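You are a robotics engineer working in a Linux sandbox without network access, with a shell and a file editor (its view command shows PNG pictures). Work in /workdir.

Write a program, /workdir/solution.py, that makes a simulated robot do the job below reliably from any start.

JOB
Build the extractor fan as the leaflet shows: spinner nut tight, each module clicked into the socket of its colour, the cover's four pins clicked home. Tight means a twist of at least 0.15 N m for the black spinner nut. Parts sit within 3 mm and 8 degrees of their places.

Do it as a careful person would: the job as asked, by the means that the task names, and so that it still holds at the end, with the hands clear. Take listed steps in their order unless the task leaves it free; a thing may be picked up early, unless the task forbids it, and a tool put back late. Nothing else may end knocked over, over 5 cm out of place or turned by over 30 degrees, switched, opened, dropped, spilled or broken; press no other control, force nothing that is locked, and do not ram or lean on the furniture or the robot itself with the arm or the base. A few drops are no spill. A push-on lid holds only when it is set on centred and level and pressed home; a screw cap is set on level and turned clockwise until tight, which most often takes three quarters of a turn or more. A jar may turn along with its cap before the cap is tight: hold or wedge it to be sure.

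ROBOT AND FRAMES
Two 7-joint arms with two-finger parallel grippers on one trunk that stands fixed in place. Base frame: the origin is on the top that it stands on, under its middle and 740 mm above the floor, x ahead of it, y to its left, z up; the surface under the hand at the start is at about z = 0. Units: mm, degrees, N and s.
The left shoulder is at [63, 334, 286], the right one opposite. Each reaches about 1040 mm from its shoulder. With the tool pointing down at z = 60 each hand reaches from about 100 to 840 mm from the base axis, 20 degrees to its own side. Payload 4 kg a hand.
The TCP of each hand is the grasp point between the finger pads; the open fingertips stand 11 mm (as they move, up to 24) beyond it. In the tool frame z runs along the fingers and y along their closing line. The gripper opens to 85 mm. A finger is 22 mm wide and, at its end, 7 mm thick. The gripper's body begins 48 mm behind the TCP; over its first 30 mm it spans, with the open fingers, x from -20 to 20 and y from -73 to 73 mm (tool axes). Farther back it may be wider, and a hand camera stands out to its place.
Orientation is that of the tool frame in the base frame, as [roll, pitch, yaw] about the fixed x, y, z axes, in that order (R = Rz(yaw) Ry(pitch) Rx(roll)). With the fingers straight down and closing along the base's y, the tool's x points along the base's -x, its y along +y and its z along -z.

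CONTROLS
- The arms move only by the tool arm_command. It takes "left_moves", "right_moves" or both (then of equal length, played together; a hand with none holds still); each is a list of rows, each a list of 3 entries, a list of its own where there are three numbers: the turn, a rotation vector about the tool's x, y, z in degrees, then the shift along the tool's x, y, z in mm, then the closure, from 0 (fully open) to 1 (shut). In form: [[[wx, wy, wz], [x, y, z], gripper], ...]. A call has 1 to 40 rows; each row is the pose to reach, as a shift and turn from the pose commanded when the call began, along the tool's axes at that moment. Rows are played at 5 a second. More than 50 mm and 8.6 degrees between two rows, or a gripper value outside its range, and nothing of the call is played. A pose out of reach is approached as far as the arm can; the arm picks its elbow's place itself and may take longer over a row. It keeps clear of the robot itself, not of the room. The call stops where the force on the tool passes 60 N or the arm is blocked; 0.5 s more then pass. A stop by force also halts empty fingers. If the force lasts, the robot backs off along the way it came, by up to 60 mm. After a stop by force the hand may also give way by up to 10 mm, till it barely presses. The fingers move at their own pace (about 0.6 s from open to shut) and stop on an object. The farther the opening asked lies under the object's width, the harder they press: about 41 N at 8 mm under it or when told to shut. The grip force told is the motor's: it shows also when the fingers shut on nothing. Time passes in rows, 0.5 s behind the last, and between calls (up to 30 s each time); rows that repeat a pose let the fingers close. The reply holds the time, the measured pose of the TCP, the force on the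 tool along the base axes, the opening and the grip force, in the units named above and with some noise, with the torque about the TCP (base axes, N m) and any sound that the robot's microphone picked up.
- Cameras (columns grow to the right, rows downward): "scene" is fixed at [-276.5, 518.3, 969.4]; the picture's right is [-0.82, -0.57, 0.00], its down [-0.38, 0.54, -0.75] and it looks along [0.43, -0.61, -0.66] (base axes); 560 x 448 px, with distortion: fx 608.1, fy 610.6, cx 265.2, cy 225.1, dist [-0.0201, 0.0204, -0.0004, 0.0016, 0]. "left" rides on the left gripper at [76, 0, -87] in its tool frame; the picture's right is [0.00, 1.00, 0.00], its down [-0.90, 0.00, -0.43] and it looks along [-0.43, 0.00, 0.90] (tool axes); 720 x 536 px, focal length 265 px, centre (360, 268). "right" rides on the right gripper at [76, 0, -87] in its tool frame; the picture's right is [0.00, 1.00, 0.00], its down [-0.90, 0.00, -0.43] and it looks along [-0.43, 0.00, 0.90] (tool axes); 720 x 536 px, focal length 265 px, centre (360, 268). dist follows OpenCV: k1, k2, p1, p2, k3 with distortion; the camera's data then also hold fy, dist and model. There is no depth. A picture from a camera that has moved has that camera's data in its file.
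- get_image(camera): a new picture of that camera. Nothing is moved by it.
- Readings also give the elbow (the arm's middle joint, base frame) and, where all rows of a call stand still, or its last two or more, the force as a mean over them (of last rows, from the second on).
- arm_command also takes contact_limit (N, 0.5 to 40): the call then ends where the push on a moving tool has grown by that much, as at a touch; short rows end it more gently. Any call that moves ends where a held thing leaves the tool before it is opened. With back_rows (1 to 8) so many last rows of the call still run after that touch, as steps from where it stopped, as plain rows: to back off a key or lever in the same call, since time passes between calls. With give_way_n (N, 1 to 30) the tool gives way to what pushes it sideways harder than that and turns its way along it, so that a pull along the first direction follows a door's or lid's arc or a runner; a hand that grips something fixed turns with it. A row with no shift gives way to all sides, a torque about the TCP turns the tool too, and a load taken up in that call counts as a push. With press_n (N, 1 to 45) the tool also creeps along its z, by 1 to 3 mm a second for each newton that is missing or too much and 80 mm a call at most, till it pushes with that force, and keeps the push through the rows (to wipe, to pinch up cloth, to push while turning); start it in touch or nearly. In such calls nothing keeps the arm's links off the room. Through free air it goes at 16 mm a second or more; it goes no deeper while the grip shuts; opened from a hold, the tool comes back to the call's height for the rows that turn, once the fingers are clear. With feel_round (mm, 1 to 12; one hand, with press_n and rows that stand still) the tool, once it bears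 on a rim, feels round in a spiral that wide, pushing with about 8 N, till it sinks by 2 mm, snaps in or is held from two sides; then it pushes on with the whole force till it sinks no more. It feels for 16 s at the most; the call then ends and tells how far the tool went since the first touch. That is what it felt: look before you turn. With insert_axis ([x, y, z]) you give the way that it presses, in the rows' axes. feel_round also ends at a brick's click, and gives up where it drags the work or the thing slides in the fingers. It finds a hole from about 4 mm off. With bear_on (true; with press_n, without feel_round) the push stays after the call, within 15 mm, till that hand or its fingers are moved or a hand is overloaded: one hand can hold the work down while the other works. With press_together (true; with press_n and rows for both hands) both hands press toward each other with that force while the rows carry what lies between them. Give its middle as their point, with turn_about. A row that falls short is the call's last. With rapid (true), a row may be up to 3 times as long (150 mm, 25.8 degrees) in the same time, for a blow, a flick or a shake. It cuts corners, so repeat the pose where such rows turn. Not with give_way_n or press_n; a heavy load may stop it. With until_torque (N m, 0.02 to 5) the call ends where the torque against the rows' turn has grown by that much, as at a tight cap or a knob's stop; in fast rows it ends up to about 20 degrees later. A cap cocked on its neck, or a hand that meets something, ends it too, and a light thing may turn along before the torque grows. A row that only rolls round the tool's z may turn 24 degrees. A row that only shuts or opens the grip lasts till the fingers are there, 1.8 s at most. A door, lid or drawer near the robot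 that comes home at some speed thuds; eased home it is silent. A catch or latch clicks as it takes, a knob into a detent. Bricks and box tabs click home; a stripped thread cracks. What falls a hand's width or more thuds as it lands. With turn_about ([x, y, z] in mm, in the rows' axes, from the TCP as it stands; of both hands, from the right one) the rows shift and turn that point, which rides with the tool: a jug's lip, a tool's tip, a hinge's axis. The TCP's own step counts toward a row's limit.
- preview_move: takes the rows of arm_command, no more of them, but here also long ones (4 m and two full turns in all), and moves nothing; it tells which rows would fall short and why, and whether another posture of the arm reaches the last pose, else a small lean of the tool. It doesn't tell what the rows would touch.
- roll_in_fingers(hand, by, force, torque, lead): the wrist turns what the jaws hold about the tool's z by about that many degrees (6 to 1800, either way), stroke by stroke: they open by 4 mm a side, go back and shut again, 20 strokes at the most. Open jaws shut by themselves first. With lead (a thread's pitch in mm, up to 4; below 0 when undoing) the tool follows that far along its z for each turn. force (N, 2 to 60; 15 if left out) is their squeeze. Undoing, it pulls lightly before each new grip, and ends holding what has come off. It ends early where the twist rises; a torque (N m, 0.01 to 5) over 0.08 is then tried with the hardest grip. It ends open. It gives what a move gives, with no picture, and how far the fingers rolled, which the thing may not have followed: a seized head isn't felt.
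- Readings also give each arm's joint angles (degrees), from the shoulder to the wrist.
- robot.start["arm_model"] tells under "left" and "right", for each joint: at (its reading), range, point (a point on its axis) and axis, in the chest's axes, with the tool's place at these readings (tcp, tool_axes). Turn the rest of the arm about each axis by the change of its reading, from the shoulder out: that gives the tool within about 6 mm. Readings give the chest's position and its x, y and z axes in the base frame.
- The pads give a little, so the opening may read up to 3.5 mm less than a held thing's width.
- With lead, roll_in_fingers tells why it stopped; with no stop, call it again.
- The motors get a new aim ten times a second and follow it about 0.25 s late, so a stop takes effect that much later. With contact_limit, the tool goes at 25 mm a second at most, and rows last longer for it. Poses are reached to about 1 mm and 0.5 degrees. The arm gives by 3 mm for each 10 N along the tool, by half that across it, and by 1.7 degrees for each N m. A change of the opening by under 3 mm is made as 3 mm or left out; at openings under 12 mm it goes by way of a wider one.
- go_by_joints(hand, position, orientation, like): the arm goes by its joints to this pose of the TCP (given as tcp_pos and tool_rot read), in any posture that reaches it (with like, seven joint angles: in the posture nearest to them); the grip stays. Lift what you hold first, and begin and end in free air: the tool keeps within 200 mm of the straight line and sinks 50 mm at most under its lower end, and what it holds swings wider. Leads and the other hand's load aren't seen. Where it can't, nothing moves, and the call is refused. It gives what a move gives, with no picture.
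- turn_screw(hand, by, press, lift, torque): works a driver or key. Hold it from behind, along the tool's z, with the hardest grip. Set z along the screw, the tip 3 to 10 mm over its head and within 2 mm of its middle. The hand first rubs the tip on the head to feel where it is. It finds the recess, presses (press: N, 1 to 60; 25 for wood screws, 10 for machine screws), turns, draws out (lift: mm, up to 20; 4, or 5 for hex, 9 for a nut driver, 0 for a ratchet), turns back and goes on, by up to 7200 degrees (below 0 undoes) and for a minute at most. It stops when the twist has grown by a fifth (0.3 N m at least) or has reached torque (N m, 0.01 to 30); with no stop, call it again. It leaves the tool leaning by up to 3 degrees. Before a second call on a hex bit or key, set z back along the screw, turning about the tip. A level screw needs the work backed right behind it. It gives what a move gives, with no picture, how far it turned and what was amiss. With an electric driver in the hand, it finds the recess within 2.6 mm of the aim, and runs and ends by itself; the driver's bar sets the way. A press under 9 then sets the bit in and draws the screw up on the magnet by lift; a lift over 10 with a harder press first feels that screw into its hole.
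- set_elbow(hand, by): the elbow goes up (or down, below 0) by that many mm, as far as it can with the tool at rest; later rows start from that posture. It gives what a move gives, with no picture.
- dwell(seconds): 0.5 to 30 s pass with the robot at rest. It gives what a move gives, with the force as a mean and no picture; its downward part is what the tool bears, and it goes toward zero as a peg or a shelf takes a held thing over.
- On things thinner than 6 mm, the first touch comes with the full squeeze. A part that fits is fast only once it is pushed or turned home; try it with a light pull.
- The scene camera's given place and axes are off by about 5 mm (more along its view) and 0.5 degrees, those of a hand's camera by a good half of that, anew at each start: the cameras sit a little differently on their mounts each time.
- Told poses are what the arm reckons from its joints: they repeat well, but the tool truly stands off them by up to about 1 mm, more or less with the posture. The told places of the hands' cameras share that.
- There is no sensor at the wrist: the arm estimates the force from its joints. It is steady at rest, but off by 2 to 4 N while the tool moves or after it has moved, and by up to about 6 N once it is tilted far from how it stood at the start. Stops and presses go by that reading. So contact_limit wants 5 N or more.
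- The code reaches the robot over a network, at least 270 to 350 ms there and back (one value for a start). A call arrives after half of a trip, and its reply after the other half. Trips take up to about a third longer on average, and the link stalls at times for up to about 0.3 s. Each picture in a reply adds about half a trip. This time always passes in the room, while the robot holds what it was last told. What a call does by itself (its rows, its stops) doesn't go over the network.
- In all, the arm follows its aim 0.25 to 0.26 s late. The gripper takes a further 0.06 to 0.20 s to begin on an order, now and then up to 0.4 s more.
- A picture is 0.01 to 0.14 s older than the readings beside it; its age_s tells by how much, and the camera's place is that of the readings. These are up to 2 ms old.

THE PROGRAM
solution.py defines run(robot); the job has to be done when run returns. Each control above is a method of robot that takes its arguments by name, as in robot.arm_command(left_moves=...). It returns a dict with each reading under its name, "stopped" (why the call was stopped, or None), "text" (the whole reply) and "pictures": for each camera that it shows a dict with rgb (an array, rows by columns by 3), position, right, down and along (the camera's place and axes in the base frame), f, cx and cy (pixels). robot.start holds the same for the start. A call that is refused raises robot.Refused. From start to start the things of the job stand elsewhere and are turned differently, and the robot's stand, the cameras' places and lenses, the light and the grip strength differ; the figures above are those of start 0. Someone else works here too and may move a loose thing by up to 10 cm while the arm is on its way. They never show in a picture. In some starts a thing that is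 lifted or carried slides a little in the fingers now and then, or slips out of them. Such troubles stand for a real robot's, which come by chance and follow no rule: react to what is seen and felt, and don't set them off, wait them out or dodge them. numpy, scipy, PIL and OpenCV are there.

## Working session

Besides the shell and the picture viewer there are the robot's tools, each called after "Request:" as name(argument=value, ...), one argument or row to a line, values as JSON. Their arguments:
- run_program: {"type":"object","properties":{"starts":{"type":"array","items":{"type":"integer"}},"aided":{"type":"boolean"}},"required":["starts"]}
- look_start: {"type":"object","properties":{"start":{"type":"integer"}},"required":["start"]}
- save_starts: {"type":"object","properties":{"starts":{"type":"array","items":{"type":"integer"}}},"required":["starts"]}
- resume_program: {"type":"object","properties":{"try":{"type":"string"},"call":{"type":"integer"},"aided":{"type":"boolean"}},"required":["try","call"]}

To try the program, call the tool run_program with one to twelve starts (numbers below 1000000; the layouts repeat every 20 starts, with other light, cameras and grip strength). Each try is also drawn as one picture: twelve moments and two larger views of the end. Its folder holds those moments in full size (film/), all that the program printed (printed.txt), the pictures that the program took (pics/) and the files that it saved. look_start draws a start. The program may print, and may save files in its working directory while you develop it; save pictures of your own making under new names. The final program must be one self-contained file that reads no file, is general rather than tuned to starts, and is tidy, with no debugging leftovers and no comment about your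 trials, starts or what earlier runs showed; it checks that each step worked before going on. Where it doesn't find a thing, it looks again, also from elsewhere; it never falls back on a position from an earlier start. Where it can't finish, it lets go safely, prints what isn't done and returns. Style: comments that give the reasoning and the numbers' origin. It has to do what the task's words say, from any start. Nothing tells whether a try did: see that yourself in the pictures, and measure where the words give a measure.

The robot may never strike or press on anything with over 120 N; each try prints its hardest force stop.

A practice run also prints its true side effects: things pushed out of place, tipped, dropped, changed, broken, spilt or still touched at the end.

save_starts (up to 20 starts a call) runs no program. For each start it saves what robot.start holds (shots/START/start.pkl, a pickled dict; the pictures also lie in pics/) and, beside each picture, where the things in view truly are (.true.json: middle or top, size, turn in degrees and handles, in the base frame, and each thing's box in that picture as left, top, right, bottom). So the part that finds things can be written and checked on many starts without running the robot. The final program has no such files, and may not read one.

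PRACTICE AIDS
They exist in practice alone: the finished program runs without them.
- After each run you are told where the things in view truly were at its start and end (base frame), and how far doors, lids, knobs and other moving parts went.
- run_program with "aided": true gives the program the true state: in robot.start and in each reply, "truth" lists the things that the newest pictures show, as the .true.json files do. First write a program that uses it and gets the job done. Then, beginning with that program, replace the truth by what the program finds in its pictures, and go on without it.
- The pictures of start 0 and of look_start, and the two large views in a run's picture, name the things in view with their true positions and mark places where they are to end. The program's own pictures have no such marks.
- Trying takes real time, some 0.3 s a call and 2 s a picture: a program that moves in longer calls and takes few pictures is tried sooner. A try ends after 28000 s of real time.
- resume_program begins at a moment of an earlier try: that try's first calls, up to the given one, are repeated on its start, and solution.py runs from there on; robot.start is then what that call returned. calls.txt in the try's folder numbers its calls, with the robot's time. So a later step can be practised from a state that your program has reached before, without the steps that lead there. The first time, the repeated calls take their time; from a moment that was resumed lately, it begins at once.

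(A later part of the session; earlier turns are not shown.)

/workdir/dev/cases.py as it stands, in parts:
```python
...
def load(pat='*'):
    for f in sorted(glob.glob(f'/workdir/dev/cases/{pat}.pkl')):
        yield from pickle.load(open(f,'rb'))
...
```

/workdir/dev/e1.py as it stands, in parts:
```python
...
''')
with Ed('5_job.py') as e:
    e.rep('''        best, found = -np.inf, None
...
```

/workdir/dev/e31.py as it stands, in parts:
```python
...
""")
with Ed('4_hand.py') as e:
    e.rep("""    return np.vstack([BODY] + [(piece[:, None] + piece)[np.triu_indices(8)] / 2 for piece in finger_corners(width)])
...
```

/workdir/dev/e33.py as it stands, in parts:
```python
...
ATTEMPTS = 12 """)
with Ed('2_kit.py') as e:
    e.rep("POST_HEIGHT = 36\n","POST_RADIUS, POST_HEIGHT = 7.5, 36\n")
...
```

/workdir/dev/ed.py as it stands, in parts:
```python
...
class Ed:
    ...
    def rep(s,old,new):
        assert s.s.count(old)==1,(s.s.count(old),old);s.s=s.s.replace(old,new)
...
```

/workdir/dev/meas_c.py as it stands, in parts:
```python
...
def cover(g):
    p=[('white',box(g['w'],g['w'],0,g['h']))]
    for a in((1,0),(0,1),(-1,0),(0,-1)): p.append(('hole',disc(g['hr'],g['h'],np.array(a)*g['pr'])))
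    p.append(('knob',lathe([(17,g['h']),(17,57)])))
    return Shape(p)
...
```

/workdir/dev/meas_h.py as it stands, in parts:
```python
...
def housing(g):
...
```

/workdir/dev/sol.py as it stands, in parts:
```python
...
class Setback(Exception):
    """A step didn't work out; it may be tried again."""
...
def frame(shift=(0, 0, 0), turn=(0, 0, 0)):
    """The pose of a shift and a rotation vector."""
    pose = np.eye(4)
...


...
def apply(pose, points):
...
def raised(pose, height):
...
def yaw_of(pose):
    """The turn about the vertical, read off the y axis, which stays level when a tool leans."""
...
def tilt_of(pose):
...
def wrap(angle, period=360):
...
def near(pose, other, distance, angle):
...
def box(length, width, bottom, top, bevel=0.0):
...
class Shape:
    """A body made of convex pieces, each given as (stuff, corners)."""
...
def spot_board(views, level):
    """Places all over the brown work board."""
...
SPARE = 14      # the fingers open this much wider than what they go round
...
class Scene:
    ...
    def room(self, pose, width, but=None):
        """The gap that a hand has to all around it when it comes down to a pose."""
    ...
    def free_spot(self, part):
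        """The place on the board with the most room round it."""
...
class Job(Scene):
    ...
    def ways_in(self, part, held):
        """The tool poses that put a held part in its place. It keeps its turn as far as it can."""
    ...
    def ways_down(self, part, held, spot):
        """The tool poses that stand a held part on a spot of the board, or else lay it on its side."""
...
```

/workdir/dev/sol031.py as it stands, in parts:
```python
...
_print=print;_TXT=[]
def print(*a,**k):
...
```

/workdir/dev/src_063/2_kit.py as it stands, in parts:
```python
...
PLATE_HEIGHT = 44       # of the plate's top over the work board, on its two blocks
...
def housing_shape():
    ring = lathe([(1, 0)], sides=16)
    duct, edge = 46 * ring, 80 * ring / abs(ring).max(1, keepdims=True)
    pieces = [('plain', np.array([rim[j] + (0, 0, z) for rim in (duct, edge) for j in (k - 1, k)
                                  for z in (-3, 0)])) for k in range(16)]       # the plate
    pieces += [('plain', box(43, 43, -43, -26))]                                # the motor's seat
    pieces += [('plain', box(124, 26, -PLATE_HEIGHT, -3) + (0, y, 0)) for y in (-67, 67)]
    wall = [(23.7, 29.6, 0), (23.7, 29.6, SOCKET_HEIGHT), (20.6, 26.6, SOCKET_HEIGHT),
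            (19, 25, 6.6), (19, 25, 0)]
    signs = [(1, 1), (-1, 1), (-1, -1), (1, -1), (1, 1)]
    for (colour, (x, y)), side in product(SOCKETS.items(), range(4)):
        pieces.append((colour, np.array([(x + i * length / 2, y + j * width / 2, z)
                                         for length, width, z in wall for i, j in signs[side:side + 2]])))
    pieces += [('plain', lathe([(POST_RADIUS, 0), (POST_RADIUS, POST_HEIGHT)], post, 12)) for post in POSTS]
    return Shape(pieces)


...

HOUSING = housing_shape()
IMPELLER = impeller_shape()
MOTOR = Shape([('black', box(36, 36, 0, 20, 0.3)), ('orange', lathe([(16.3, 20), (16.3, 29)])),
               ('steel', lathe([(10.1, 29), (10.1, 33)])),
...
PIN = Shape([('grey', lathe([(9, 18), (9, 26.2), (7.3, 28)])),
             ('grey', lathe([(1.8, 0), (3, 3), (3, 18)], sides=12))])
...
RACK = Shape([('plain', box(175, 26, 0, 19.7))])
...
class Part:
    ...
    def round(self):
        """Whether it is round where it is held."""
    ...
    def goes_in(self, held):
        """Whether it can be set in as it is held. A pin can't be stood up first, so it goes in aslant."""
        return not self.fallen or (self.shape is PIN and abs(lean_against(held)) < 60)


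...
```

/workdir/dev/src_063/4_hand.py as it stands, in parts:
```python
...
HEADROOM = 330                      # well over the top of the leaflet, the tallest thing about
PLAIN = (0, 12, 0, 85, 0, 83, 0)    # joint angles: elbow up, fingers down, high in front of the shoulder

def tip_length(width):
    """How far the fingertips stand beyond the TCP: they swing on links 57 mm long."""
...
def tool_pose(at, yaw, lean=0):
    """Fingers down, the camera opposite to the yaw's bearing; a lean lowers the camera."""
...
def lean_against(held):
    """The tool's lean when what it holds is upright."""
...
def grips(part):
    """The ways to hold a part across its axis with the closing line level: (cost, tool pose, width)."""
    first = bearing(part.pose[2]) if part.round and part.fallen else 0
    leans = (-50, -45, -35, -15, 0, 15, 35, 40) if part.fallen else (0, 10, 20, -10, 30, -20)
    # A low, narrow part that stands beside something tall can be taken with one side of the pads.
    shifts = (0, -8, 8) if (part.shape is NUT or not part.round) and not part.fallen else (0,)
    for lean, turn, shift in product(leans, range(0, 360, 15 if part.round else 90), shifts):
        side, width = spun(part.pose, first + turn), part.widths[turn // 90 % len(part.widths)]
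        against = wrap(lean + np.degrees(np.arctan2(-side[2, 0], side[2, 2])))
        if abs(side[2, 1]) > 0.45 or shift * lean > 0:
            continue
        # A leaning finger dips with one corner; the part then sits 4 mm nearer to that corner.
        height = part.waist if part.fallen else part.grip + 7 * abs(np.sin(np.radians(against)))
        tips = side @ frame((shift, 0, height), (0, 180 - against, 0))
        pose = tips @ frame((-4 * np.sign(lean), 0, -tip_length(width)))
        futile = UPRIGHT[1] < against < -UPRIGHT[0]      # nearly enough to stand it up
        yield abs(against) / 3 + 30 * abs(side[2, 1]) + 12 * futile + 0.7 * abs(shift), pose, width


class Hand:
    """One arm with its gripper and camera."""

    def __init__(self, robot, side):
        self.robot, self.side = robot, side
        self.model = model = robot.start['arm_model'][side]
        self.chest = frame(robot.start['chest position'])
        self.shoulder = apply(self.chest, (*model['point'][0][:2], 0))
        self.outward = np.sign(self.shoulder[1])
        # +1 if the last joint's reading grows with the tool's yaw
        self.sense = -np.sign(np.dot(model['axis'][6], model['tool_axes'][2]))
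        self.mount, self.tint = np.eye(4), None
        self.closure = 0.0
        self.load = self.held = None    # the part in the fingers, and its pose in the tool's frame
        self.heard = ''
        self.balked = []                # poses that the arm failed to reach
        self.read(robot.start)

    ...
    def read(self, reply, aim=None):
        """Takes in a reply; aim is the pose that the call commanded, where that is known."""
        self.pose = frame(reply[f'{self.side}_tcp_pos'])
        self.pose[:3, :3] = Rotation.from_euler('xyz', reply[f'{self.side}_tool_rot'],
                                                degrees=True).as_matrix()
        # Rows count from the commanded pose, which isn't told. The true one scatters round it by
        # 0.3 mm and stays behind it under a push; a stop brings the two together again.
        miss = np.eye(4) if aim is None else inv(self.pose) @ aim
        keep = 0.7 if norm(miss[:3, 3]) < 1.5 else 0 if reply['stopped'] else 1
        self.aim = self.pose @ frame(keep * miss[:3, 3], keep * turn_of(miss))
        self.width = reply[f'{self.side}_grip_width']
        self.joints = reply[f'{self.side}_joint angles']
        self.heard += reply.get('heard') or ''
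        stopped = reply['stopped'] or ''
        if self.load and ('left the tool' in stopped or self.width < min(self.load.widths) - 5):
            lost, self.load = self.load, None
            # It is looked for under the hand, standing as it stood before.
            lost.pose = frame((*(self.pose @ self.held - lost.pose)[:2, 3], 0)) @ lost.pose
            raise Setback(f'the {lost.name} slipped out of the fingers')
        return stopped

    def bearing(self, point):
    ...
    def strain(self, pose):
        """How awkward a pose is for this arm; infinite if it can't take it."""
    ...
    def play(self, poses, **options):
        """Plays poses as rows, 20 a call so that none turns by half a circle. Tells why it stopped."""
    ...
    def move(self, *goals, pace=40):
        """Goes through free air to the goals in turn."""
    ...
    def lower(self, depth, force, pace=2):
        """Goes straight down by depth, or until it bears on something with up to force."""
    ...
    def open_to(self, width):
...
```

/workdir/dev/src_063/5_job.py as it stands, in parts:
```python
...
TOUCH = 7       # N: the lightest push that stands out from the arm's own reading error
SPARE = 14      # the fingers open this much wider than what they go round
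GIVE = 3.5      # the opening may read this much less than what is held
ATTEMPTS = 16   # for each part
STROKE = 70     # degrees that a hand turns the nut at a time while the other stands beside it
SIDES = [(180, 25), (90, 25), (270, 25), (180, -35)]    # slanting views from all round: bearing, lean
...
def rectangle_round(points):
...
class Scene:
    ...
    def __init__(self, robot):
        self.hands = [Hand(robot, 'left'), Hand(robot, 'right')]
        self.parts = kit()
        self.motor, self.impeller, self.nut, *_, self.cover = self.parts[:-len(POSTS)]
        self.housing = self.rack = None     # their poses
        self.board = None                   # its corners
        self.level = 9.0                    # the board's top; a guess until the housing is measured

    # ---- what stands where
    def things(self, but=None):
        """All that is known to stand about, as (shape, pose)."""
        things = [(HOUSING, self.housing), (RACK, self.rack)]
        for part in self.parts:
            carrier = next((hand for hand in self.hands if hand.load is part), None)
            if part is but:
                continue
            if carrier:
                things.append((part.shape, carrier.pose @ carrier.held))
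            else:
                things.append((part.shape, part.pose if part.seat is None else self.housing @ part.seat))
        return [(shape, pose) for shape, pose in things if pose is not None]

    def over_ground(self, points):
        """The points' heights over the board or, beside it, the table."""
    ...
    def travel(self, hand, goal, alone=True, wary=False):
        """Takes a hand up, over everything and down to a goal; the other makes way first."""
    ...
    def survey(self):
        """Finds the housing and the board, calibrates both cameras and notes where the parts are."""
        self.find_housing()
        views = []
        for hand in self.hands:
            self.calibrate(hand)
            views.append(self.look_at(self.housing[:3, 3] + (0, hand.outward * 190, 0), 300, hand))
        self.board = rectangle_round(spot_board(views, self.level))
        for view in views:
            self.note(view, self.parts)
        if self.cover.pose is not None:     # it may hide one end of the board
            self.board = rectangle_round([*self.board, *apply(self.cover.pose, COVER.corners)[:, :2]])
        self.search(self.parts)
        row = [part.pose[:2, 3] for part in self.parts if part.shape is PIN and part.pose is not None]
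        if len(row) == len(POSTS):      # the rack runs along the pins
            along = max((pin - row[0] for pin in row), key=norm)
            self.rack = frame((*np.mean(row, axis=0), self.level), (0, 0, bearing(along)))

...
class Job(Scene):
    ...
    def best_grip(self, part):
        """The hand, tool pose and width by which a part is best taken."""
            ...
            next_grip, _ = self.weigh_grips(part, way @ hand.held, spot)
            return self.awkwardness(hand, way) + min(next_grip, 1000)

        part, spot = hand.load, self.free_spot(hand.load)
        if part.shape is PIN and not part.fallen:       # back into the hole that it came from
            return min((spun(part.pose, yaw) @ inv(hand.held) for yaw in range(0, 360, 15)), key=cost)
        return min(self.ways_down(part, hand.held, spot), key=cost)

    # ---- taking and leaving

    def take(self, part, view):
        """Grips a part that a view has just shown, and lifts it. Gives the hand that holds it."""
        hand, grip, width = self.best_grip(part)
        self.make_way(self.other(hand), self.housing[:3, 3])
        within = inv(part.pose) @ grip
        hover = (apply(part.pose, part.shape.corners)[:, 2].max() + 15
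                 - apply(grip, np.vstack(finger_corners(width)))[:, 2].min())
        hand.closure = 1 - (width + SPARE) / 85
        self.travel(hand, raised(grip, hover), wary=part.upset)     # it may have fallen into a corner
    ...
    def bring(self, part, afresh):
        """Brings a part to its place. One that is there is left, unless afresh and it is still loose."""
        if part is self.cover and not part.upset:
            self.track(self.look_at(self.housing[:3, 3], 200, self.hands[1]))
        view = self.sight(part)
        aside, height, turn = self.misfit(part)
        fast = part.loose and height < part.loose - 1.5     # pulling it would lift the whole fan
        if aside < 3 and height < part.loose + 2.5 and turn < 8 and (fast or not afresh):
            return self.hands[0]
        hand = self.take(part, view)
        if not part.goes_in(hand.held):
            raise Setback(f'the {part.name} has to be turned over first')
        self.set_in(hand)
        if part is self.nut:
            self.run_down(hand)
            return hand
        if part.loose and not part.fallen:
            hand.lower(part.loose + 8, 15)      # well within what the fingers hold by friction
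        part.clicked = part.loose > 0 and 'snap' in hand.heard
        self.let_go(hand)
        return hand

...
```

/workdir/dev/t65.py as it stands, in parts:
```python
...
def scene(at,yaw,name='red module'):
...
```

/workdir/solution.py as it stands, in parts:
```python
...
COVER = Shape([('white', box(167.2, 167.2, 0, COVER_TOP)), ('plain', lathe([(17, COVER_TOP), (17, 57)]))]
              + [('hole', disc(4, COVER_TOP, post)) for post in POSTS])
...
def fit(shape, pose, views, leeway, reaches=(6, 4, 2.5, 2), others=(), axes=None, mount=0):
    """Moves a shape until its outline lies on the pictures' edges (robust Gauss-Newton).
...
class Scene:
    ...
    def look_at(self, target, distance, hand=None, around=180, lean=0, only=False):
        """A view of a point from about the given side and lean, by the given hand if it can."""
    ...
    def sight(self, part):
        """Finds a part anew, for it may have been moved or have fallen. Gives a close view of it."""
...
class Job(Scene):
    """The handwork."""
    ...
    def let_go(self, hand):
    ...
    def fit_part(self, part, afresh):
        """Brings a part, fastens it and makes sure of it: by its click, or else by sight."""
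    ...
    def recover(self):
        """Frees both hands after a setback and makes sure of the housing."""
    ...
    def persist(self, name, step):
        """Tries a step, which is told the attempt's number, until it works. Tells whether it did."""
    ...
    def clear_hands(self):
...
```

View /workdir/dev/o.png

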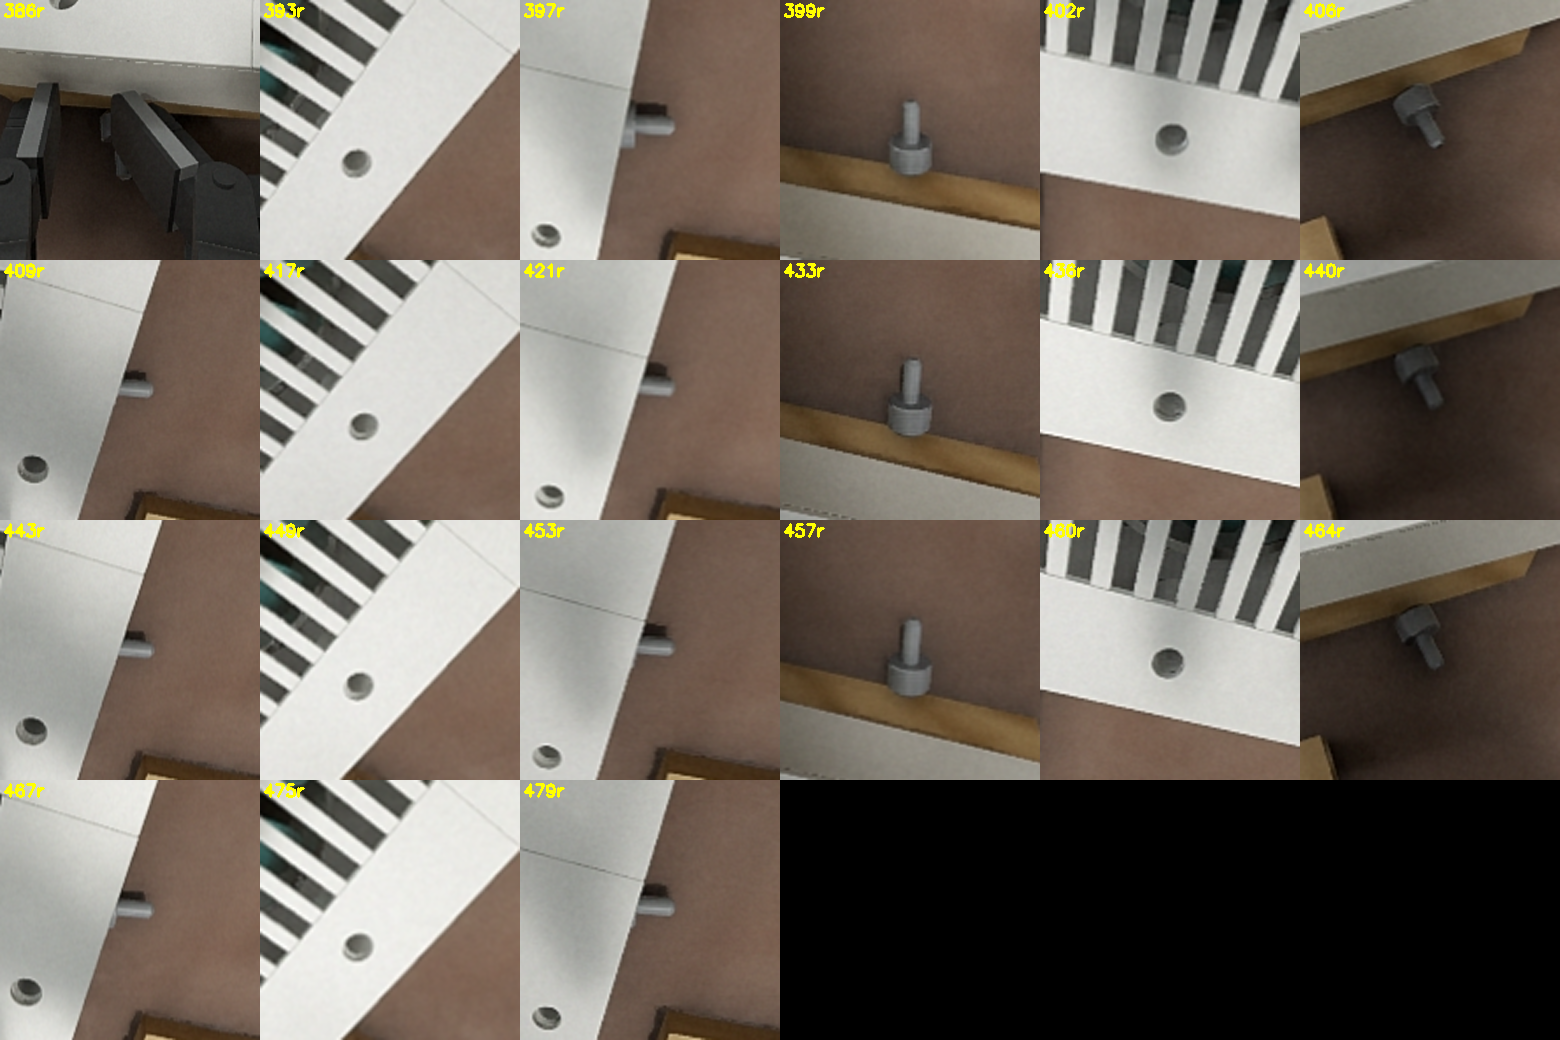

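```bash
cd /workdir; grep -h -B1 -A2 'lower<push' runs/062_start701/log.txt | sed 's/ q\[[^]]*\]//' | grep '^#' | cut -c1-170 | head -24; echo; cat runs/06[2]*/log.txt runs/058*/log.txt | grep -oE '^#[0-9]+ [0-9.]+ . [a-z_<]+ .* F\[[^]]*\]' | awk '{gsub(/\]/,"",$NF); print $NF, $4}' | sort -rn | head -5; echo; awk '/^_RESUME=/{p=1} p' runs/060_start517/solution.py; cat dev/t65.py | head -30
```

```text
#217 636.5 l move<press<fit_part [205.8, -263.1, 111.2] y88 w0.0 F[-0.2, 0.1, 3.6]  
#218 639.9 l lower<push<<genexpr> [205.9, -263.3, 102.7] y88 w0.0 F[-0.8, 0.6, 4.7] 22 heard: snap stopped in row 13 (left hand): touch
#219 642.9 l lower<push<press [206.0, -263.4, 102.7] y88 w0.0 F[-0.8, 0.3, 4.4] 25 stopped in row 10 (left hand): touch
#220 644.6 l move<rise<press [205.9, -262.8, 127.2] y88 w0.0 F[0.0, 0.0, 2.9]  
#241 681.6 l move<press<fit_part [319.4, -267.3, 110.5] y88 w0.0 F[0.5, -0.3, 0.7]  
#242 684.7 l lower<push<<genexpr> [319.2, -267.5, 105.5] y88 w0.0 F[-1.8, 1.6, 4.6] 22 stopped in row 11 (left hand): touch
#243 688.5 l lower<push<<genexpr> [319.2, -267.6, 102.9] y88 w0.0 F[0.7, -0.1, 5.2] 31 heard: snap stopped in row 14 (left hand): touch
#244 691.6 l lower<push<press [319.1, -267.2, 102.9] y88 w0.0 F[-0.3, -0.2, 4.3] 25 stopped in row 11 (left hand): touch
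#245 693.3 l move<rise<press [319.1, -267.1, 127.9] y88 w0.0 F[0.4, 0.2, 1.3]  
#267 730.8 l move<press<fit_part [210.8, -152.9, 111.4] y87 w0.0 F[0.0, -1.0, 2.9]  
#268 733.9 l lower<push<<genexpr> [210.4, -153.2, 102.8] y87 w0.0 F[-1.8, 1.4, 3.9] 22 stopped in row 11 (left hand): touch
#269 736.4 l lower<push<press [210.5, -153.5, 102.8] y87 w0.0 F[-1.9, -0.5, 4.5] 25 stopped in row 8 (left hand): touch
#270 738.0 l move<rise<press [210.3, -152.9, 127.4] y87 w0.0 F[-1.8, -0.6, 2.8]  
#291 774.0 l move<press<fit_part [325.5, -159.0, 109.7] y87 w0.0 F[-0.5, -1.0, 2.5]  
#292 777.0 l lower<push<<genexpr> [325.2, -159.5, 106.6] y87 w0.0 F[-0.7, -0.8, 3.7] 22 stopped in row 10 (left hand): touch
#293 780.3 l lower<push<<genexpr> [324.8, -159.3, 102.8] y87 w0.0 F[-1.6, -0.9, 4.9] 31 heard: snap stopped in row 12 (left hand): touch
#294 783.0 l lower<push<press [324.9, -159.3, 102.8] y87 w0.0 F[-2.0, -2.1, 5.2] 25 stopped in row 9 (left hand): touch
#295 784.7 l move<rise<press [324.6, -159.3, 127.7] y87 w0.0 F[-2.6, -0.5, 1.4]  
#342 874.5 l move<press<fit_part [330.6, -213.4, 139.7] y87 w0.0 F[0.0, -0.8, 4.3]  
#343 878.4 l lower<push<<genexpr> [330.8, -213.5, 127.7] y87 w0.0 F[-2.0, 0.3, 4.8] 22 heard: snap stopped in row 15 (left hand): touch
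#344 881.4 l lower<push<press [330.4, -212.8, 127.7] y87 w0.0 F[-3.3, -0.9, 7.2] 25 stopped in row 10 (left hand): touch
#345 883.0 l move<rise<press [330.4, -213.1, 152.3] y87 w0.0 F[-2.3, 0.7, 3.3]  
#368 921.9 l move<press<fit_part [269.1, -145.2, 139.1] y88 w0.0 F[-2.4, -1.5, 3.2]  
#369 924.9 l lower<push<<genexpr> [269.2, -145.8, 132.2] y88 w0.0 F[-5.1, -1.7, 3.5] 22 stopped in row 11 (left hand): touch

17.7 lower<bring<fit_part
16.2 lower<set_in<bring
15.3 lower<set_in<bring
14.3 lower<bring<fit_part
13.4 lower<bring<fit_part

_RESUME=None


def _run(r):
    old=_pk.load(open('/workdir/runs/058_start331/x_log.pkl','rb'))[0][2]
    _print('START',r.start['text'][:60],[l for l in r.start['text'].split('\n') if not l.startswith(('left_j','right_','chest','left_e'))])
    r.start={**old,**r.start,'arm_model':r.start.get('arm_model') or old['arm_model']}
    j=Job(r)
    for h in j.hands: h.closure=float(np.clip(1-h.width/85,0,1))
    if r.r.start['time_s']>743.5:
        j.survey()
        for p in j.parts[:3]: p.seat=frame(p.home)
        for p in j.parts[3:5]:
            _print(p.name,j.persist(p.name,lambda a:j.fit_part(p,a%2==0)))
        j.clear_hands()
    else:
        h=j.hands[0];h.closure=1.0
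        def tr():
            rep=r.get_image(camera='scene');rep2=r.get_image(camera='left')
            _print([(t['name'][:9],t['centre'],t.get('tilt')) for t in rep['truth']+rep2['truth'] if ('pin' in t['name'].split() or 'cover' in t['name']) and t['centre'][2]>60])
        h.play([h.pose]);h.rise(6);tr()
        for f in (14,22,31,40):
            h.heard='';h.lower(8+0.7*f,f);_print(f,h.pose[:3,3],repr(h.heard));h.rise(6);tr()
        h.rise(40)
ATTEMPTS=3
from off import *
class R:
    start=pickle.load(open('/workdir/shots/15/start.pkl','rb'))
def scene(at,yaw,name='red module'):
    j=Job(R());j.housing=frame((266,-211,53),(0,0,-2));j.board=np.array([(180,-520),(450,-520),(450,100),(180,100.)])
    j.rack=frame((201,-422,9),(0,0,90))
    for p in j.parts: p.pose=frame(TRUE[p.name])
    order=[p.name for p in j.parts]
    for p in j.parts[:order.index(name)]: p.seat=frame(p.home)
    p=j.parts[order.index(name)];p.pose=frame((*at,9),(0,0,yaw));return j,p
if __name__=='__main__':
    j,p=scene((219,-118),-2)
    rows=[]
    for (c,g,w),h in product(grips(p),j.hands):
        held=inv(g)@p.pose;s=h.strain(g);r=j.room(g,w+SPARE,but=p);s2=min(map(h.strain,j.ways_in(p,held)))
        wr=apply(g,(0,0,-WRIST))
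        rows.append((c+s+max(0,8-r)**2/4+s2,h.side,round(yaw_of(g)),round(lean_against(held)),w,round(c,1),round(s,1),round(r,1),[round(j.room(g,w+k,but=p),1) for k in(8,5)],round(s2,1),wr.round()))
    for r in sorted(rows,key=lambda r:r[0])[:14]: print(round(r[0],1),*r[1:])
    print('by room')
    for r in sorted(rows,key=lambda r:-r[7])[:12]: print(round(r[0],1),*r[1:])
```

```bash
cd /workdir; awk '{d=$2-p; p=$2; if($1>=255) printf "%s:%s:%.1f ",$1,substr($4,1,3),d}' runs/063_start806/calls.txt; echo; awk '$1>=345 && $1<=372{printf "%s:%s:%s ",$1,$2,substr($4,1,3)}' runs/063_start808/calls.txt
```

```text
255:arm:3.4 256:arm:3.1 257:get:0.4 258:arm:1.9 259:get:0.4 260:arm:1.7 261:arm:2.2 262:arm:2.3 263:arm:1.7 264:arm:1.8 265:arm:1.3 266:get:0.3 267:arm:1.9 268:arm:3.4 269:arm:1.7 270:arm:3.3 271:arm:3.7 272:get:0.3 273:arm:3.5 274:get:0.4 275:arm:2.9 276:get:0.3 277:arm:1.9 278:arm:1.9 279:arm:2.0 280:arm:1.9 281:arm:3.7 282:arm:1.9 283:get:0.4 284:arm:1.7 285:get:0.4 286:arm:1.6 287:arm:4.9 288:arm:1.6 289:arm:1.9 290:get:0.3 291:arm:2.7 292:get:0.4 293:arm:1.7 294:set:1.1 295:arm:3.9 296:arm:4.1 297:get:0.3 298:arm:1.7 299:set:2.1 300:arm:2.0 301:get:0.4 302:arm:1.7 303:arm:1.7 304:arm:1.7 305:arm:1.8 306:arm:3.6 307:arm:1.7 308:get:0.4 309:arm:1.8 310:get:0.3 311:arm:1.6 312:arm:2.4 313:arm:1.1 314:arm:2.8 315:arm:1.5 316:arm:1.9 317:arm:2.8 318:get:0.4 319:arm:1.7 320:arm:3.8 321:arm:2.9 322:arm:1.7 323:arm:2.4 324:get:0.4 325:arm:2.4 326:arm:2.3 327:get:0.3 328:arm:1.8 329:arm:1.6 330:arm:1.7 331:arm:1.9 332:arm:4.2 333:arm:1.6 334:get:0.4 335:arm:1.7 336:get:0.4 337:arm:1.5 338:arm:2.4 339:arm:2.7 340:arm:1.5 341:arm:1.9 342:arm:3.3 343:get:0.4 344:arm:1.7 345:arm:3.3 346:arm:3.4 347:arm:2.8 348:arm:1.6 349:arm:2.9 350:arm:3.4 351:get:0.4 352:arm:2.8 353:arm:2.3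 354:get:0.4 355:arm:1.7 356:arm:1.7 357:arm:1.6 358:arm:1.9 359:arm:4.3 360:arm:1.9 361:get:0.4 362:arm:1.7 363:get:0.4 364:arm:1.6 365:arm:2.5 366:arm:2.2 367:arm:1.5 368:arm:1.9 369:arm:1.2 370:set:1.2 371:arm:4.1 372:arm:3.7 373:get:0.3 374:arm:1.7 375:arm:3.5 376:arm:3.2 377:arm:1.7 378:arm:2.8 379:arm:2.9 380:get:0.4 381:arm:3.0 382:arm:2.4 383:get:0.4 384:arm:1.7 385:arm:1.7 386:arm:1.5 387:arm:1.8 388:arm:3.8 389:arm:1.7 390:get:0.4 391:arm:1.8 392:get:0.4 393:arm:1.5 394:arm:2.3 395:arm:1.0 396:arm:2.5 397:arm:1.5 398:arm:1.9 399:arm:3.4 400:arm:3.9 401:get:0.3 402:arm:1.8 403:arm:4.1 404:arm:3.1 405:arm:1.6 406:arm:3.9 
345:840.5:arm 346:841.9:arm 347:843.7:arm 348:847.7:arm 349:851.3:arm 350:851.6:get 351:853.2:arm 352:857.2:arm 353:858.8:arm 354:861.6:arm 355:864.4:arm 356:864.7:get 357:867.6:arm 358:869.8:arm 359:870.1:get 360:871.7:arm 361:873.3:arm 362:874.9:arm 363:876.7:arm 364:880.1:arm 365:882.3:arm 366:882.6:get 367:885.4:arm 368:885.7:get 369:889.7:arm 370:890.0:get 371:895.0:arm 372:897.0:arm 
```

```bash
cd /workdir/dev; cat > e2.py <<'E'
from ed import Ed
with Ed('4_hand.py') as e:
    e.rep('''        yield abs(against) / 3 + 30 * abs(side[2, 1]) + 12 * futile + 0.7 * abs(shift), pose, width

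''','''        yield abs(against) / 3 + 30 * abs(side[2, 1]) + 12 * futile + 0.7 * abs(shift), pose, width
    if part.shape is PIN and abs(tilt_of(part.pose) - 90) < 30:
        yield from makeshift_grips(part.pose)


def makeshift_grips(pin):
    """The same for a lying pin whose head is out of reach: by its stem, or end to end."""
    by_stem = product([(6, 0, 6)], (0, 15, 30), (0, 4))     # pads set farther in would meet the head
    end_to_end = product([(14, 90, 28)], (-30, -20, -10, 10, 20, 30), (0, 5))
    for ((height, turn, width), lean, shift), flip in product([*by_stem, *end_to_end], (1, -1)):
        tips = tool_pose(apply(pin, (0, 0, height)), bearing(pin[:3, 2]) + turn + 90 * (1 - flip), flip * lean)
        pose = tips @ frame((flip * np.copysign(shift, lean), 0, -tip_length(width)))
        yield 45 + abs(lean) / 10 + shift, pose, width

''')
    e.rep('''        self.heard = ''
        self.balked''','''        self.least = 0                  # an opening under this shows that the part is gone
        self.heard = ''
        self.balked''')
    e.rep("self.width < min(self.load.widths) - 5):","self.width < self.least):")
with Ed('2_kit.py') as e:
    e.rep("return not self.fallen or (self.shape is PIN and abs(lean_against(held)) < 60)",
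          "return not self.fallen or (self.shape is PIN and tilt_of(held) > 120)")
E
python e2.py; cd ..; dev/build.sh clean; cd dev; cat > t73.py <<'E'
from t65 import *
import sys
def lying(at,az,tilt=90):
    j,p=scene((0,0),0,'pin 4');j.housing=frame((266,-211,53),(0,0,-1))
    R_=frame(turn=(0,0,az))@frame(turn=(0,tilt,0))
    p.pose=frame((*at,18))@R_@frame((0,0,-23));p.upset=True
    return j,p
def best(j,p,n=1):
    rows=[];spot=j.free_spot(p)
    for (c,g,w),h in product(grips(p),j.hands):
        held=inv(g)@p.pose;s=h.strain(g)
        if s==np.inf: continue
        r=j.room(g,w+SPARE,but=p)
        s2=min(map(h.strain,j.ways_in(p,held) if p.goes_in(held) else j.ways_down(p,held,spot)))
        rows.append((round(c+s+max(0,8-r)**2/4+s2,1),h.side,'w',w,'yaw',round(yaw_of(g)),'lean',round(np.degrees(np.arcsin(g[2,0]))),'c',round(c,1),'room',round(r,1),p.goes_in(held)))
    rows.sort(key=lambda r:r[0]);return rows
if __name__=='__main__':
    j,p=lying((270,-297),90)
    for r in best(j,p)[:6]: print(*r)
    print([r for r in best(j,p) if r[3]==18][:3])
    for az in range(0,360,30):
        j,p=lying((270,-297),az)
        y=apply(p.pose,PIN.corners)[:,1].max();p.pose=frame((0,-291.5-y,0))@p.pose
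        b=best(j,p);print(az,*b[0],'| head',*next(r for r in b if r[3]==18)[-4:])
E
python t73.py
```

```text
1583 solution.py
54.3 right w 6 yaw 90 lean -30 c 52.0 room 12.9 False
57.9 right w 6 yaw -90 lean 30 c 52.0 room 12.9 False
100.5 right w 18 yaw -90 lean 45 c 45.0 room -6.2 False
101.2 right w 18 yaw -90 lean 48 c 54.4 room -5.1 False
101.8 right w 18 yaw 90 lean -35 c 41.7 room -7.2 False
102.3 right w 18 yaw 90 lean -40 c 43.3 room -7.1 False
[(np.float64(100.5), 'right', 'w', 18, 'yaw', -90, 'lean', 45, 'c', np.float64(45.0), 'room', np.float64(-6.2), np.False_), (np.float64(101.2), 'right', 'w', 18, 'yaw', -90, 'lean', 48, 'c', np.float64(54.4), 'room', np.float64(-5.1), np.False_), (np.float64(101.8), 'right', 'w', 18, 'yaw', 90, 'lean', -35, 'c', np.float64(41.7), 'room', np.float64(-7.2), np.False_)]
0 226.4 right w 18 yaw -180 lean -40 c 16.7 room -20.7 True | head 16.7 room -20.7 True
30 95.2 right w 28 yaw -240 lean -30 c 53.0 room -4.5 False | head 37.8 room -17.0 False
60 151.5 right w 18 yaw -120 lean 48 c 54.4 room -11.1 False | head 54.4 room -11.1 False
90 54.3 right w 6 yaw 90 lean -30 c 52.0 room 12.4 False | head 41.7 room -7.2 False
120 54.6 right w 6 yaw -240 lean -30 c 52.0 room 4.9 False | head 43.3 room -11.7 False
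150 138.5 right w 6 yaw -210 lean -30 c 52.0 room -10.6 False | head 51.1 room -15.7 False
180 68.9 right w 28 yaw 90 lean -30 c 53.0 room 0.6 False | head 35.0 room -21.0 False
210 134.6 right w 28 yaw -240 lean -30 c 53.0 room -10.0 False | head 37.8 room -17.0 False
240 48.5 right w 18 yaw -120 lean 48 c 21.1 room -1.8 True | head 21.1 room -1.8 True
270 22.3 right w 18 yaw 90 lean -40 c 16.7 room 6.4 True | head 16.7 room 6.4 True
300 59.6 right w 18 yaw -240 lean -38 c 24.4 room -3.2 True | head 24.4 room -3.2 True
330 149.7 right w 18 yaw -210 lean -38 c 24.4 room -14.1 True | head 24.4 room -14.1 True
```

```bash
cd /workdir; cp dev/src_063/*.py src/; cd dev; cat > e3.py <<'E'
from ed import Ed
with Ed('2_kit.py') as e:
    e.rep('''    pieces += [('plain', box(124, 26, -PLATE_HEIGHT, -3) + (0, y, 0)) for y in (-67, 67)]
''','')
    e.rep('''HOUSING = housing_shape()
''','''HOUSING = housing_shape()
BLOCKS = Shape([('plain', box(124, 26, -PLATE_HEIGHT, -3) + (0, y, 0)) for y in (-67, 67)])
''')
with Ed('4_hand.py') as e:
    e.rep('''        yield abs(against) / 3 + 30 * abs(side[2, 1]) + 12 * futile + 0.7 * abs(shift), pose, width

''','''        yield abs(against) / 3 + 30 * abs(side[2, 1]) + 12 * futile + 0.7 * abs(shift), pose, width


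def pinches(part):
    """Makeshift holds from any side, good only for dragging: (cost, tool pose, width, way to drag)."""
    for yaw, lean, shift in product(range(0, 360, 15), (-32, -22, 22, 32), (0, 3, 6, 9)):
        side = frame(turn=(0, 0, yaw))
        corners = apply(inv(side) @ part.pose, part.shape.corners)
        low, high, away = corners.min(0), corners.max(0), -np.sign(lean) * side[:3, 0]
        width = high[1] - low[1]
        # The fingers' lower corners stand on the ground, and the hand leans toward the open side.
        tips = apply(side, (*(low + high)[:2] / 2, low[2] + 11 * abs(np.sin(np.radians(lean)))))
        pose = tool_pose(tips + shift * away, yaw, lean) @ frame((0, 0, -tip_length(width + SPARE)))
        if width + SPARE < 85:
            yield abs(lean) / 10 + shift, pose, width, away

''')
    e.rep('''PLAIN = (0,''','''SPARE = 14                          # the fingers open this much wider than what they go round
PLAIN = (0,''')
with Ed('5_job.py') as e:
    e.rep('''SPARE = 14      # the fingers open this much wider than what they go round
''','')
    e.rep('''        self.housing = self.rack = None     # their poses
        self.board = None                   # its corners
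        self.level = 9.0                    # the board's top; a guess until the housing is measured
''','''        self.housing = self.blocks = self.rack = None   # their poses
        self.board = None       # its corners
        self.level = 9.0        # the board's top; a guess until the housing is measured
''')
    e.rep("things = [(HOUSING, self.housing), (RACK, self.rack)]","things = [(HOUSING, self.housing), (BLOCKS, self.blocks), (RACK, self.rack)]")
    e.rep('''        self.board = rectangle_round(spot_board(views, self.level))
''','''        self.blocks = self.housing      # they stay put when it slides on them
        self.board = rectangle_round(spot_board(views, self.level))
''')
    e.rep('''    # ---- taking and leaving

''','''    def best_pinch(self, part):
        """The hand, tool pose, width and way by which a part is best dragged into the open, or None."""
        best = (np.inf, None)
        for (cost, pinch, width, away), hand in product(pinches(part), self.hands):
            path = [frame(distance * away) @ pinch for distance in (0, DRAG / 2, DRAG)]
            cost += max(map(hand.strain, path))
            if cost < best[0]:
                rooms = [self.room(pose, width + SPARE, but=part) for pose in path]
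                cost += max(0, 6 - min(rooms)) ** 2 + max(0, 30 - rooms[-1]) / 3
                if min(rooms) > -1 and cost < best[0]:
                    best = (cost, (hand, pinch, width, away))
        return best[1]

    # ---- taking and leaving

    def draw_out(self, part, hand, pinch, width, away):
        """Pinches a part however it lies and drags it along the ground."""
        hand.closure, part.upset = 1 - (width + SPARE) / 85, True
        self.travel(hand, raised(pinch, 35), wary=True)
        hand.lower(36, TOUCH, pace=4)
        if hand.pose[2, 3] > pinch[2, 3] + 4:
            hand.balked.append(pinch)
            return
        hand.play([raised(hand.aim, 1)])    # the fingertips come forward as they shut
        hand.open_to(0)
        if hand.width > 3:
            hand.play([frame(distance * away + (0, 0, 1)) @ hand.aim for distance in range(5, DRAG + 1, 5)],
                      contact_limit=15)
            part.pose = frame(DRAG * away) @ part.pose
        hand.open_to(width + SPARE)

    def ensure_access(self, part):
        """Deals with a part that lies too close to something to be gripped properly."""
        hand, grip, width = self.best_grip(part)
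        room = self.room(grip, width + SPARE, but=part)
        # The hand's model errs on the safe side, so a tight spot gets a try before it is given up.
        bumps = sum(near(grip, other, 70, 181) for other in hand.balked)
        if room < min(3 * bumps - 2, 4) and self.over_ground(apply(part.pose, part.shape.corners)).min() < 5:
            way = self.best_pinch(part)
            if way:
                self.draw_out(part, *way)
                raise Setback(f'the {part.name} has to be drawn into the open first')
        if room < -2 and bumps > 2:
            raise Setback(f'the fingers have no room at the {part.name}')

''')
    e.rep('''        hand = self.take(part, view)
        if not part.goes_in''','''        self.ensure_access(part)
        hand = self.take(part, view)
        if not part.goes_in''')
    e.rep('''STROKE = 70 ''','''DRAG = 45       # so far out of a corner, a part has room for the fingers on every side
STROKE = 70 ''')
E
python e3.py; cd ..; dev/build.sh clean; cd dev; sed -i "s/j.rack=frame((201,-422,9),(0,0,90))/j.rack=frame((201,-422,9),(0,0,90));j.blocks=frame((265,-210,53))/" t65.py; cat > t74.py <<'E'
from t73 import *
import time
def report(tag,j,p):
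    t=time.time();h,g,w=j.best_grip(p);r=j.room(g,w+SPARE,but=p);s=f'{tag} grip room {r:.1f}'
    if r<4:
        way=j.best_pinch(p)
        if way:
            h,g,w,a=way;s+=f' | pinch {h.side} w {w:.0f} yaw {wrap(yaw_of(g)):.0f} tilt {180-tilt_of(g):.0f} away {bearing(a):.0f} room {j.room(g,w+SPARE,but=p):.1f} tips {(apply(g,(0,0,tip_length(w)))-apply(p.pose,(0,0,14))).round(1)}'
        else: s+=' | no pinch'
    print(s,f'{time.time()-t:.1f}s')
if __name__=='__main__':
  for az in range(0,360,30):
    j,p=lying((270,-297),az)
    y=apply(p.pose,PIN.corners)[:,1].max();p.pose=frame((0,-290.5-y,0))@p.pose
    report(f'-y {az}',j,p)
  for az in range(0,360,45):
    j,p=lying((270,-120),az)
    y=apply(p.pose,PIN.corners)[:,1].min();p.pose=frame((0,-129.5-y,0))@p.pose
    report(f'+y {az}',j,p)
  for az in range(0,360,45):
    j,p=lying((230,-400),az)
    x=apply(p.pose,PIN.corners)[:,0].min();p.pose=frame((214.5-x,0,0))@p.pose
    report(f'rack {az}',j,p)
E
python t74.py
```

```text
1630 solution.py
-y 0 grip room -20.7 | pinch right w 29 yaw 105 tilt 32 away -75 room -0.7 tips [ 2.6 -6.9 -4.4] 3.0s
-y 30 grip room -17.0 | pinch right w 29 yaw 105 tilt 32 away -75 room -0.7 tips [ 1.5 -2.8 -4.4] 3.1s
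-y 60 grip room -12.1 | pinch right w 22 yaw 90 tilt 32 away -90 room 6.5 tips [ 2.7 -4.1 -4. ] 3.9s
-y 90 grip room -7.2 | pinch right w 18 yaw -90 tilt 32 away -90 room 6.1 tips [ 0.  -5.6 -3.8] 4.6s
-y 120 grip room -11.9 | pinch right w 20 yaw 105 tilt 32 away -75 room 4.3 tips [ 0.  -8.1 -3.9] 4.3s
-y 150 grip room -16.7 | pinch right w 29 yaw 90 tilt 32 away -90 room 6.1 tips [-1.4 -5.6 -4.4] 3.9s
-y 180 grip room -21.0 | pinch right w 28 yaw 90 tilt 32 away -90 room 3.8 tips [ 0.  -8.3 -4.3] 3.4s
-y 210 grip room -17.0 | pinch right w 29 yaw 90 tilt 32 away -90 room 6.1 tips [ -1.4 -10.9  -4.4] 3.4s
-y 240 grip room -2.8 | pinch right w 22 yaw 90 tilt 32 away -90 room 6.4 tips [-2.7 -6.8 -4. ] 3.2s
-y 270 grip room 7.3 0.1s
-y 300 grip room -4.1 | pinch right w 22 yaw 90 tilt 32 away -90 room 6.5 tips [ 2.7 -6.8 -4. ] 3.6s
-y 330 grip room -14.9 | pinch right w 26 yaw 105 tilt 22 away -75 room 1.1 tips [ 4.6 -9.6 -6. ] 3.7s
+y 0 grip room -17.0 | pinch right w 28 yaw -90 tilt 22 away 90 room 5.1 tips [ 0.   8.5 -6.2] 5.2s
+y 45 grip room -6.4 | pinch right w 26 yaw -90 tilt 22 away 90 room 6.3 tips [ 1.9  7.5 -6. ] 3.4s
+y 90 grip room 9.5 0.0s
+y 135 grip room -6.7 | pinch right w 26 yaw -90 tilt 22 away 90 room 6.5 tips [-1.9  7.5 -6. ] 5.2s
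+y 180 grip room -17.0 | pinch right w 28 yaw -90 tilt 22 away 90 room 5.4 tips [ 0.   8.5 -6.2] 6.3s
+y 225 grip room -12.8 | pinch right w 26 yaw -90 tilt 22 away 90 room 6.5 tips [-1.9  3.6 -6. ] 4.7s
+y 270 grip room -4.5 | pinch right w 18 yaw -90 tilt 32 away 90 room 5.2 tips [ 0.   2.6 -3.8] 3.8s
+y 315 grip room -13.7 | pinch right w 26 yaw -90 tilt 22 away 90 room 6.3 tips [ 1.9  3.6 -6. ] 4.0s
rack 0 grip room 10.5 0.1s
rack 45 grip room -2.4 | pinch right w 26 yaw -180 tilt 32 away -0 room 4.3 tips [ 1.3  1.9 -4.2] 1.6s
rack 90 grip room -5.8 | pinch right w 28 yaw -180 tilt 32 away -0 room 6.2 tips [ 5.3  0.  -4.3] 2.0s
rack 135 grip room -2.7 | pinch right w 26 yaw -180 tilt 32 away -0 room 4.3 tips [-2.6  1.9 -4.2] 1.2s
rack 180 grip room -0.5 | pinch right w 18 yaw -180 tilt 32 away -0 room 5.2 tips [-0.4  0.  -3.8] 1.2s
rack 225 grip room -3.8 | pinch right w 26 yaw -180 tilt 32 away -0 room 4.3 tips [-2.6 -1.9 -4.2] 1.6s
rack 270 grip room -8.1 | pinch right w 28 yaw -180 tilt 32 away -0 room 6.2 tips [ 5.3  0.  -4.3] 1.9s
rack 315 grip room -2.2 | pinch right w 26 yaw -180 tilt 32 away -0 room 4.3 tips [ 1.3 -1.9 -4.2] 1.4s
```

```bash
cd /workdir/dev; cat > e4.py <<'E'
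from ed import Ed
with Ed('4_hand.py') as e:
    e.rep('''        if width + SPARE < 85:
            yield abs(lean) / 10 + shift, pose, width, away
''','''        across, _, along = apply(inv(pose) @ side, (low + high) / 2)
        if width + SPARE < 85:      # its middle should lie well within the pads
            yield abs(across) / 2 + 3 * max(0, along + 4 - tip_length(width)), pose, width, away
''')
    e.rep("(-32, -22, 22, 32)","(-32, -25, -18, 18, 25, 32)")
E
python e4.py; cd ..; dev/build.sh clean; cd dev; python t74.py | head -12; cd ..; dev/build.sh; cat > dev/h808.py <<'E'

ATTEMPTS=5
def _setup(r):
    old=_pk.load(open('/workdir/runs/058_start331/x_log.pkl','rb'))[0][2]
    r.start={**old,**r.start,'arm_model':r.start.get('arm_model') or old['arm_model']}
    j=Job(r)
    for h in j.hands: h.closure=float(np.clip(1-h.width/85,0,1))
    j.housing=frame((266,-211,53),(0,0,-1));j.blocks=frame((265,-210,53));j.rack=frame((201,-422,9),(0,0,90))
    for p in j.parts[:-1]: p.seat=frame(p.home)
    for h in j.hands[::-1]:
        j.look_at((300,-200,0),400,h,only=True)
        vs=[j.look_at(j.housing[:3,3]+(0,0,40),220,h,a,l,only=True) for a,l in ((265,0),(180,25),(95,0))]
        m=fit(COVER,j.housing@j.cover.seat,vs,(8,8,1,0,0,4),(10,6,4,3,2,2),mount=(3,3,5,0.4,0.4,0.4))
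        h.mount=h.mount@m.mount;j.housing=m.pose@inv(j.cover.seat)
    j.board=np.array([(180,-520),(450,-520),(450,100),(180,100.)])
    return j
def _truth(r,tag):
    T=r.get_image(camera='right').get('truth') or []
    _print(tag,[(t['name'][:9],t['centre'],t.get('yaw'),t.get('tilt')) for t in T if ('pin' in t['name'].split() and t['centre'][2]<60) or 'cover' in t['name']])
def _at_wall(j,r,pin,az):
    """lays the pin beside the block and nudges it against it"""
    for k in range(3):
        try:
            v=j.sight(pin);j.ensure_access(pin);h=j.take(pin,v);break
        except Setback as e: _print('   placing:',e);j.recover()
    ways=j.ways_down(pin,h.held,(265,-350))
    way=min((w for w in ways if h.strain(w)<np.inf),key=lambda w:abs(wrap(bearing((w@h.held)[:3,2])-az)))
    way=frame((*(np.array([265,-345])-apply(way@h.held,(0,0,23))[:2]),0))@way
    j.travel(h,raised(way,22));h.lower(27,TOUCH);j.let_go(h)
    y=apply(pin.pose,PIN.corners)[:,1];size=y.max()-y.min();x=apply(pin.pose,(0,0,17))[0]
    h.closure=1.0
    P=lambda yy,z:tool_pose((x,yy,z),90,25)@frame((0,0,-tip_length(0)))
    j.travel(h,P(y.min()-25,50));h.move(P(y.min()-25,15.5),pace=6)
    h.play(h.way([P(-290-min(size,22)-8,15.5)],3),contact_limit=8)
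    h.move(frame((0,-20,30))@h.aim,pace=10)
    pin.pose=frame((0,-291-y.max(),0))@pin.pose
def _run(r):
    if r.start['time_s']<600:
        _print(r.start['text'][-400:]);return
    j=_setup(r);pin=j.parts[-1];_CUR.append('pin')
    pin.pose=frame((270,-297,18))@frame(turn=(0,0,90))@frame(turn=(0,90,0))@frame((0,0,-23));pin.upset=True
    for az in _AZ:
        if az is not None: _at_wall(j,r,pin,az)
        for k in range(3):
            j.sight(pin);_truth(r,f'az {az} try {k} seen {bearing(pin.pose[:3,2]):.0f}')
            try: j.ensure_access(pin);_print('   accessible');break
            except Setback as e: _print('  ',e);j.recover()
    _print(j.persist(pin.name,lambda a:j.fit_part(pin,a%2==0)));j.clear_hands()
E
cat dev/h808.py >> solution.py; echo '_AZ=[None,180,45]' >> solution.py; python -c "import solution"
```

```text
1631 solution.py
-y 0 grip room -20.7 | pinch right w 29 yaw 105 tilt 25 away -75 room 1.7 tips [ 3.4 -9.9 -5.7] 4.9s
-y 30 grip room -17.0 | pinch right w 29 yaw 105 tilt 25 away -75 room 1.7 tips [ 2.3 -5.9 -5.7] 4.5s
-y 60 grip room -12.1 | pinch right w 22 yaw 90 tilt 32 away -90 room 6.5 tips [ 2.7 -4.1 -4. ] 4.2s
-y 90 grip room -7.2 | pinch right w 18 yaw -90 tilt 32 away -90 room 6.1 tips [ 0.  -5.6 -3.8] 5.1s
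-y 120 grip room -11.9 | pinch right w 20 yaw 105 tilt 25 away -75 room 3.7 tips [ 0.  -8.2 -5.1] 4.4s
-y 150 grip room -16.7 | pinch right w 29 yaw 90 tilt 32 away -90 room 6.1 tips [-1.4 -5.6 -4.4] 5.2s
-y 180 grip room -21.0 | pinch right w 28 yaw 90 tilt 32 away -90 room 3.8 tips [ 0.  -8.3 -4.3] 4.8s
-y 210 grip room -17.0 | pinch right w 29 yaw 90 tilt 32 away -90 room 6.1 tips [ -1.4 -10.9  -4.4] 5.7s
-y 240 grip room -2.8 | pinch right w 22 yaw 90 tilt 32 away -90 room 6.4 tips [-2.7 -6.8 -4. ] 6.5s
-y 270 grip room 7.3 0.1s
-y 300 grip room -4.1 | pinch right w 22 yaw 90 tilt 32 away -90 room 6.5 tips [ 2.7 -6.8 -4. ] 5.5s
-y 330 grip room -14.9 | pinch right w 26 yaw 105 tilt 25 away -75 room 1.7 tips [ 4.6 -9.6 -5.5] 5.3s
1722 solution.py
```

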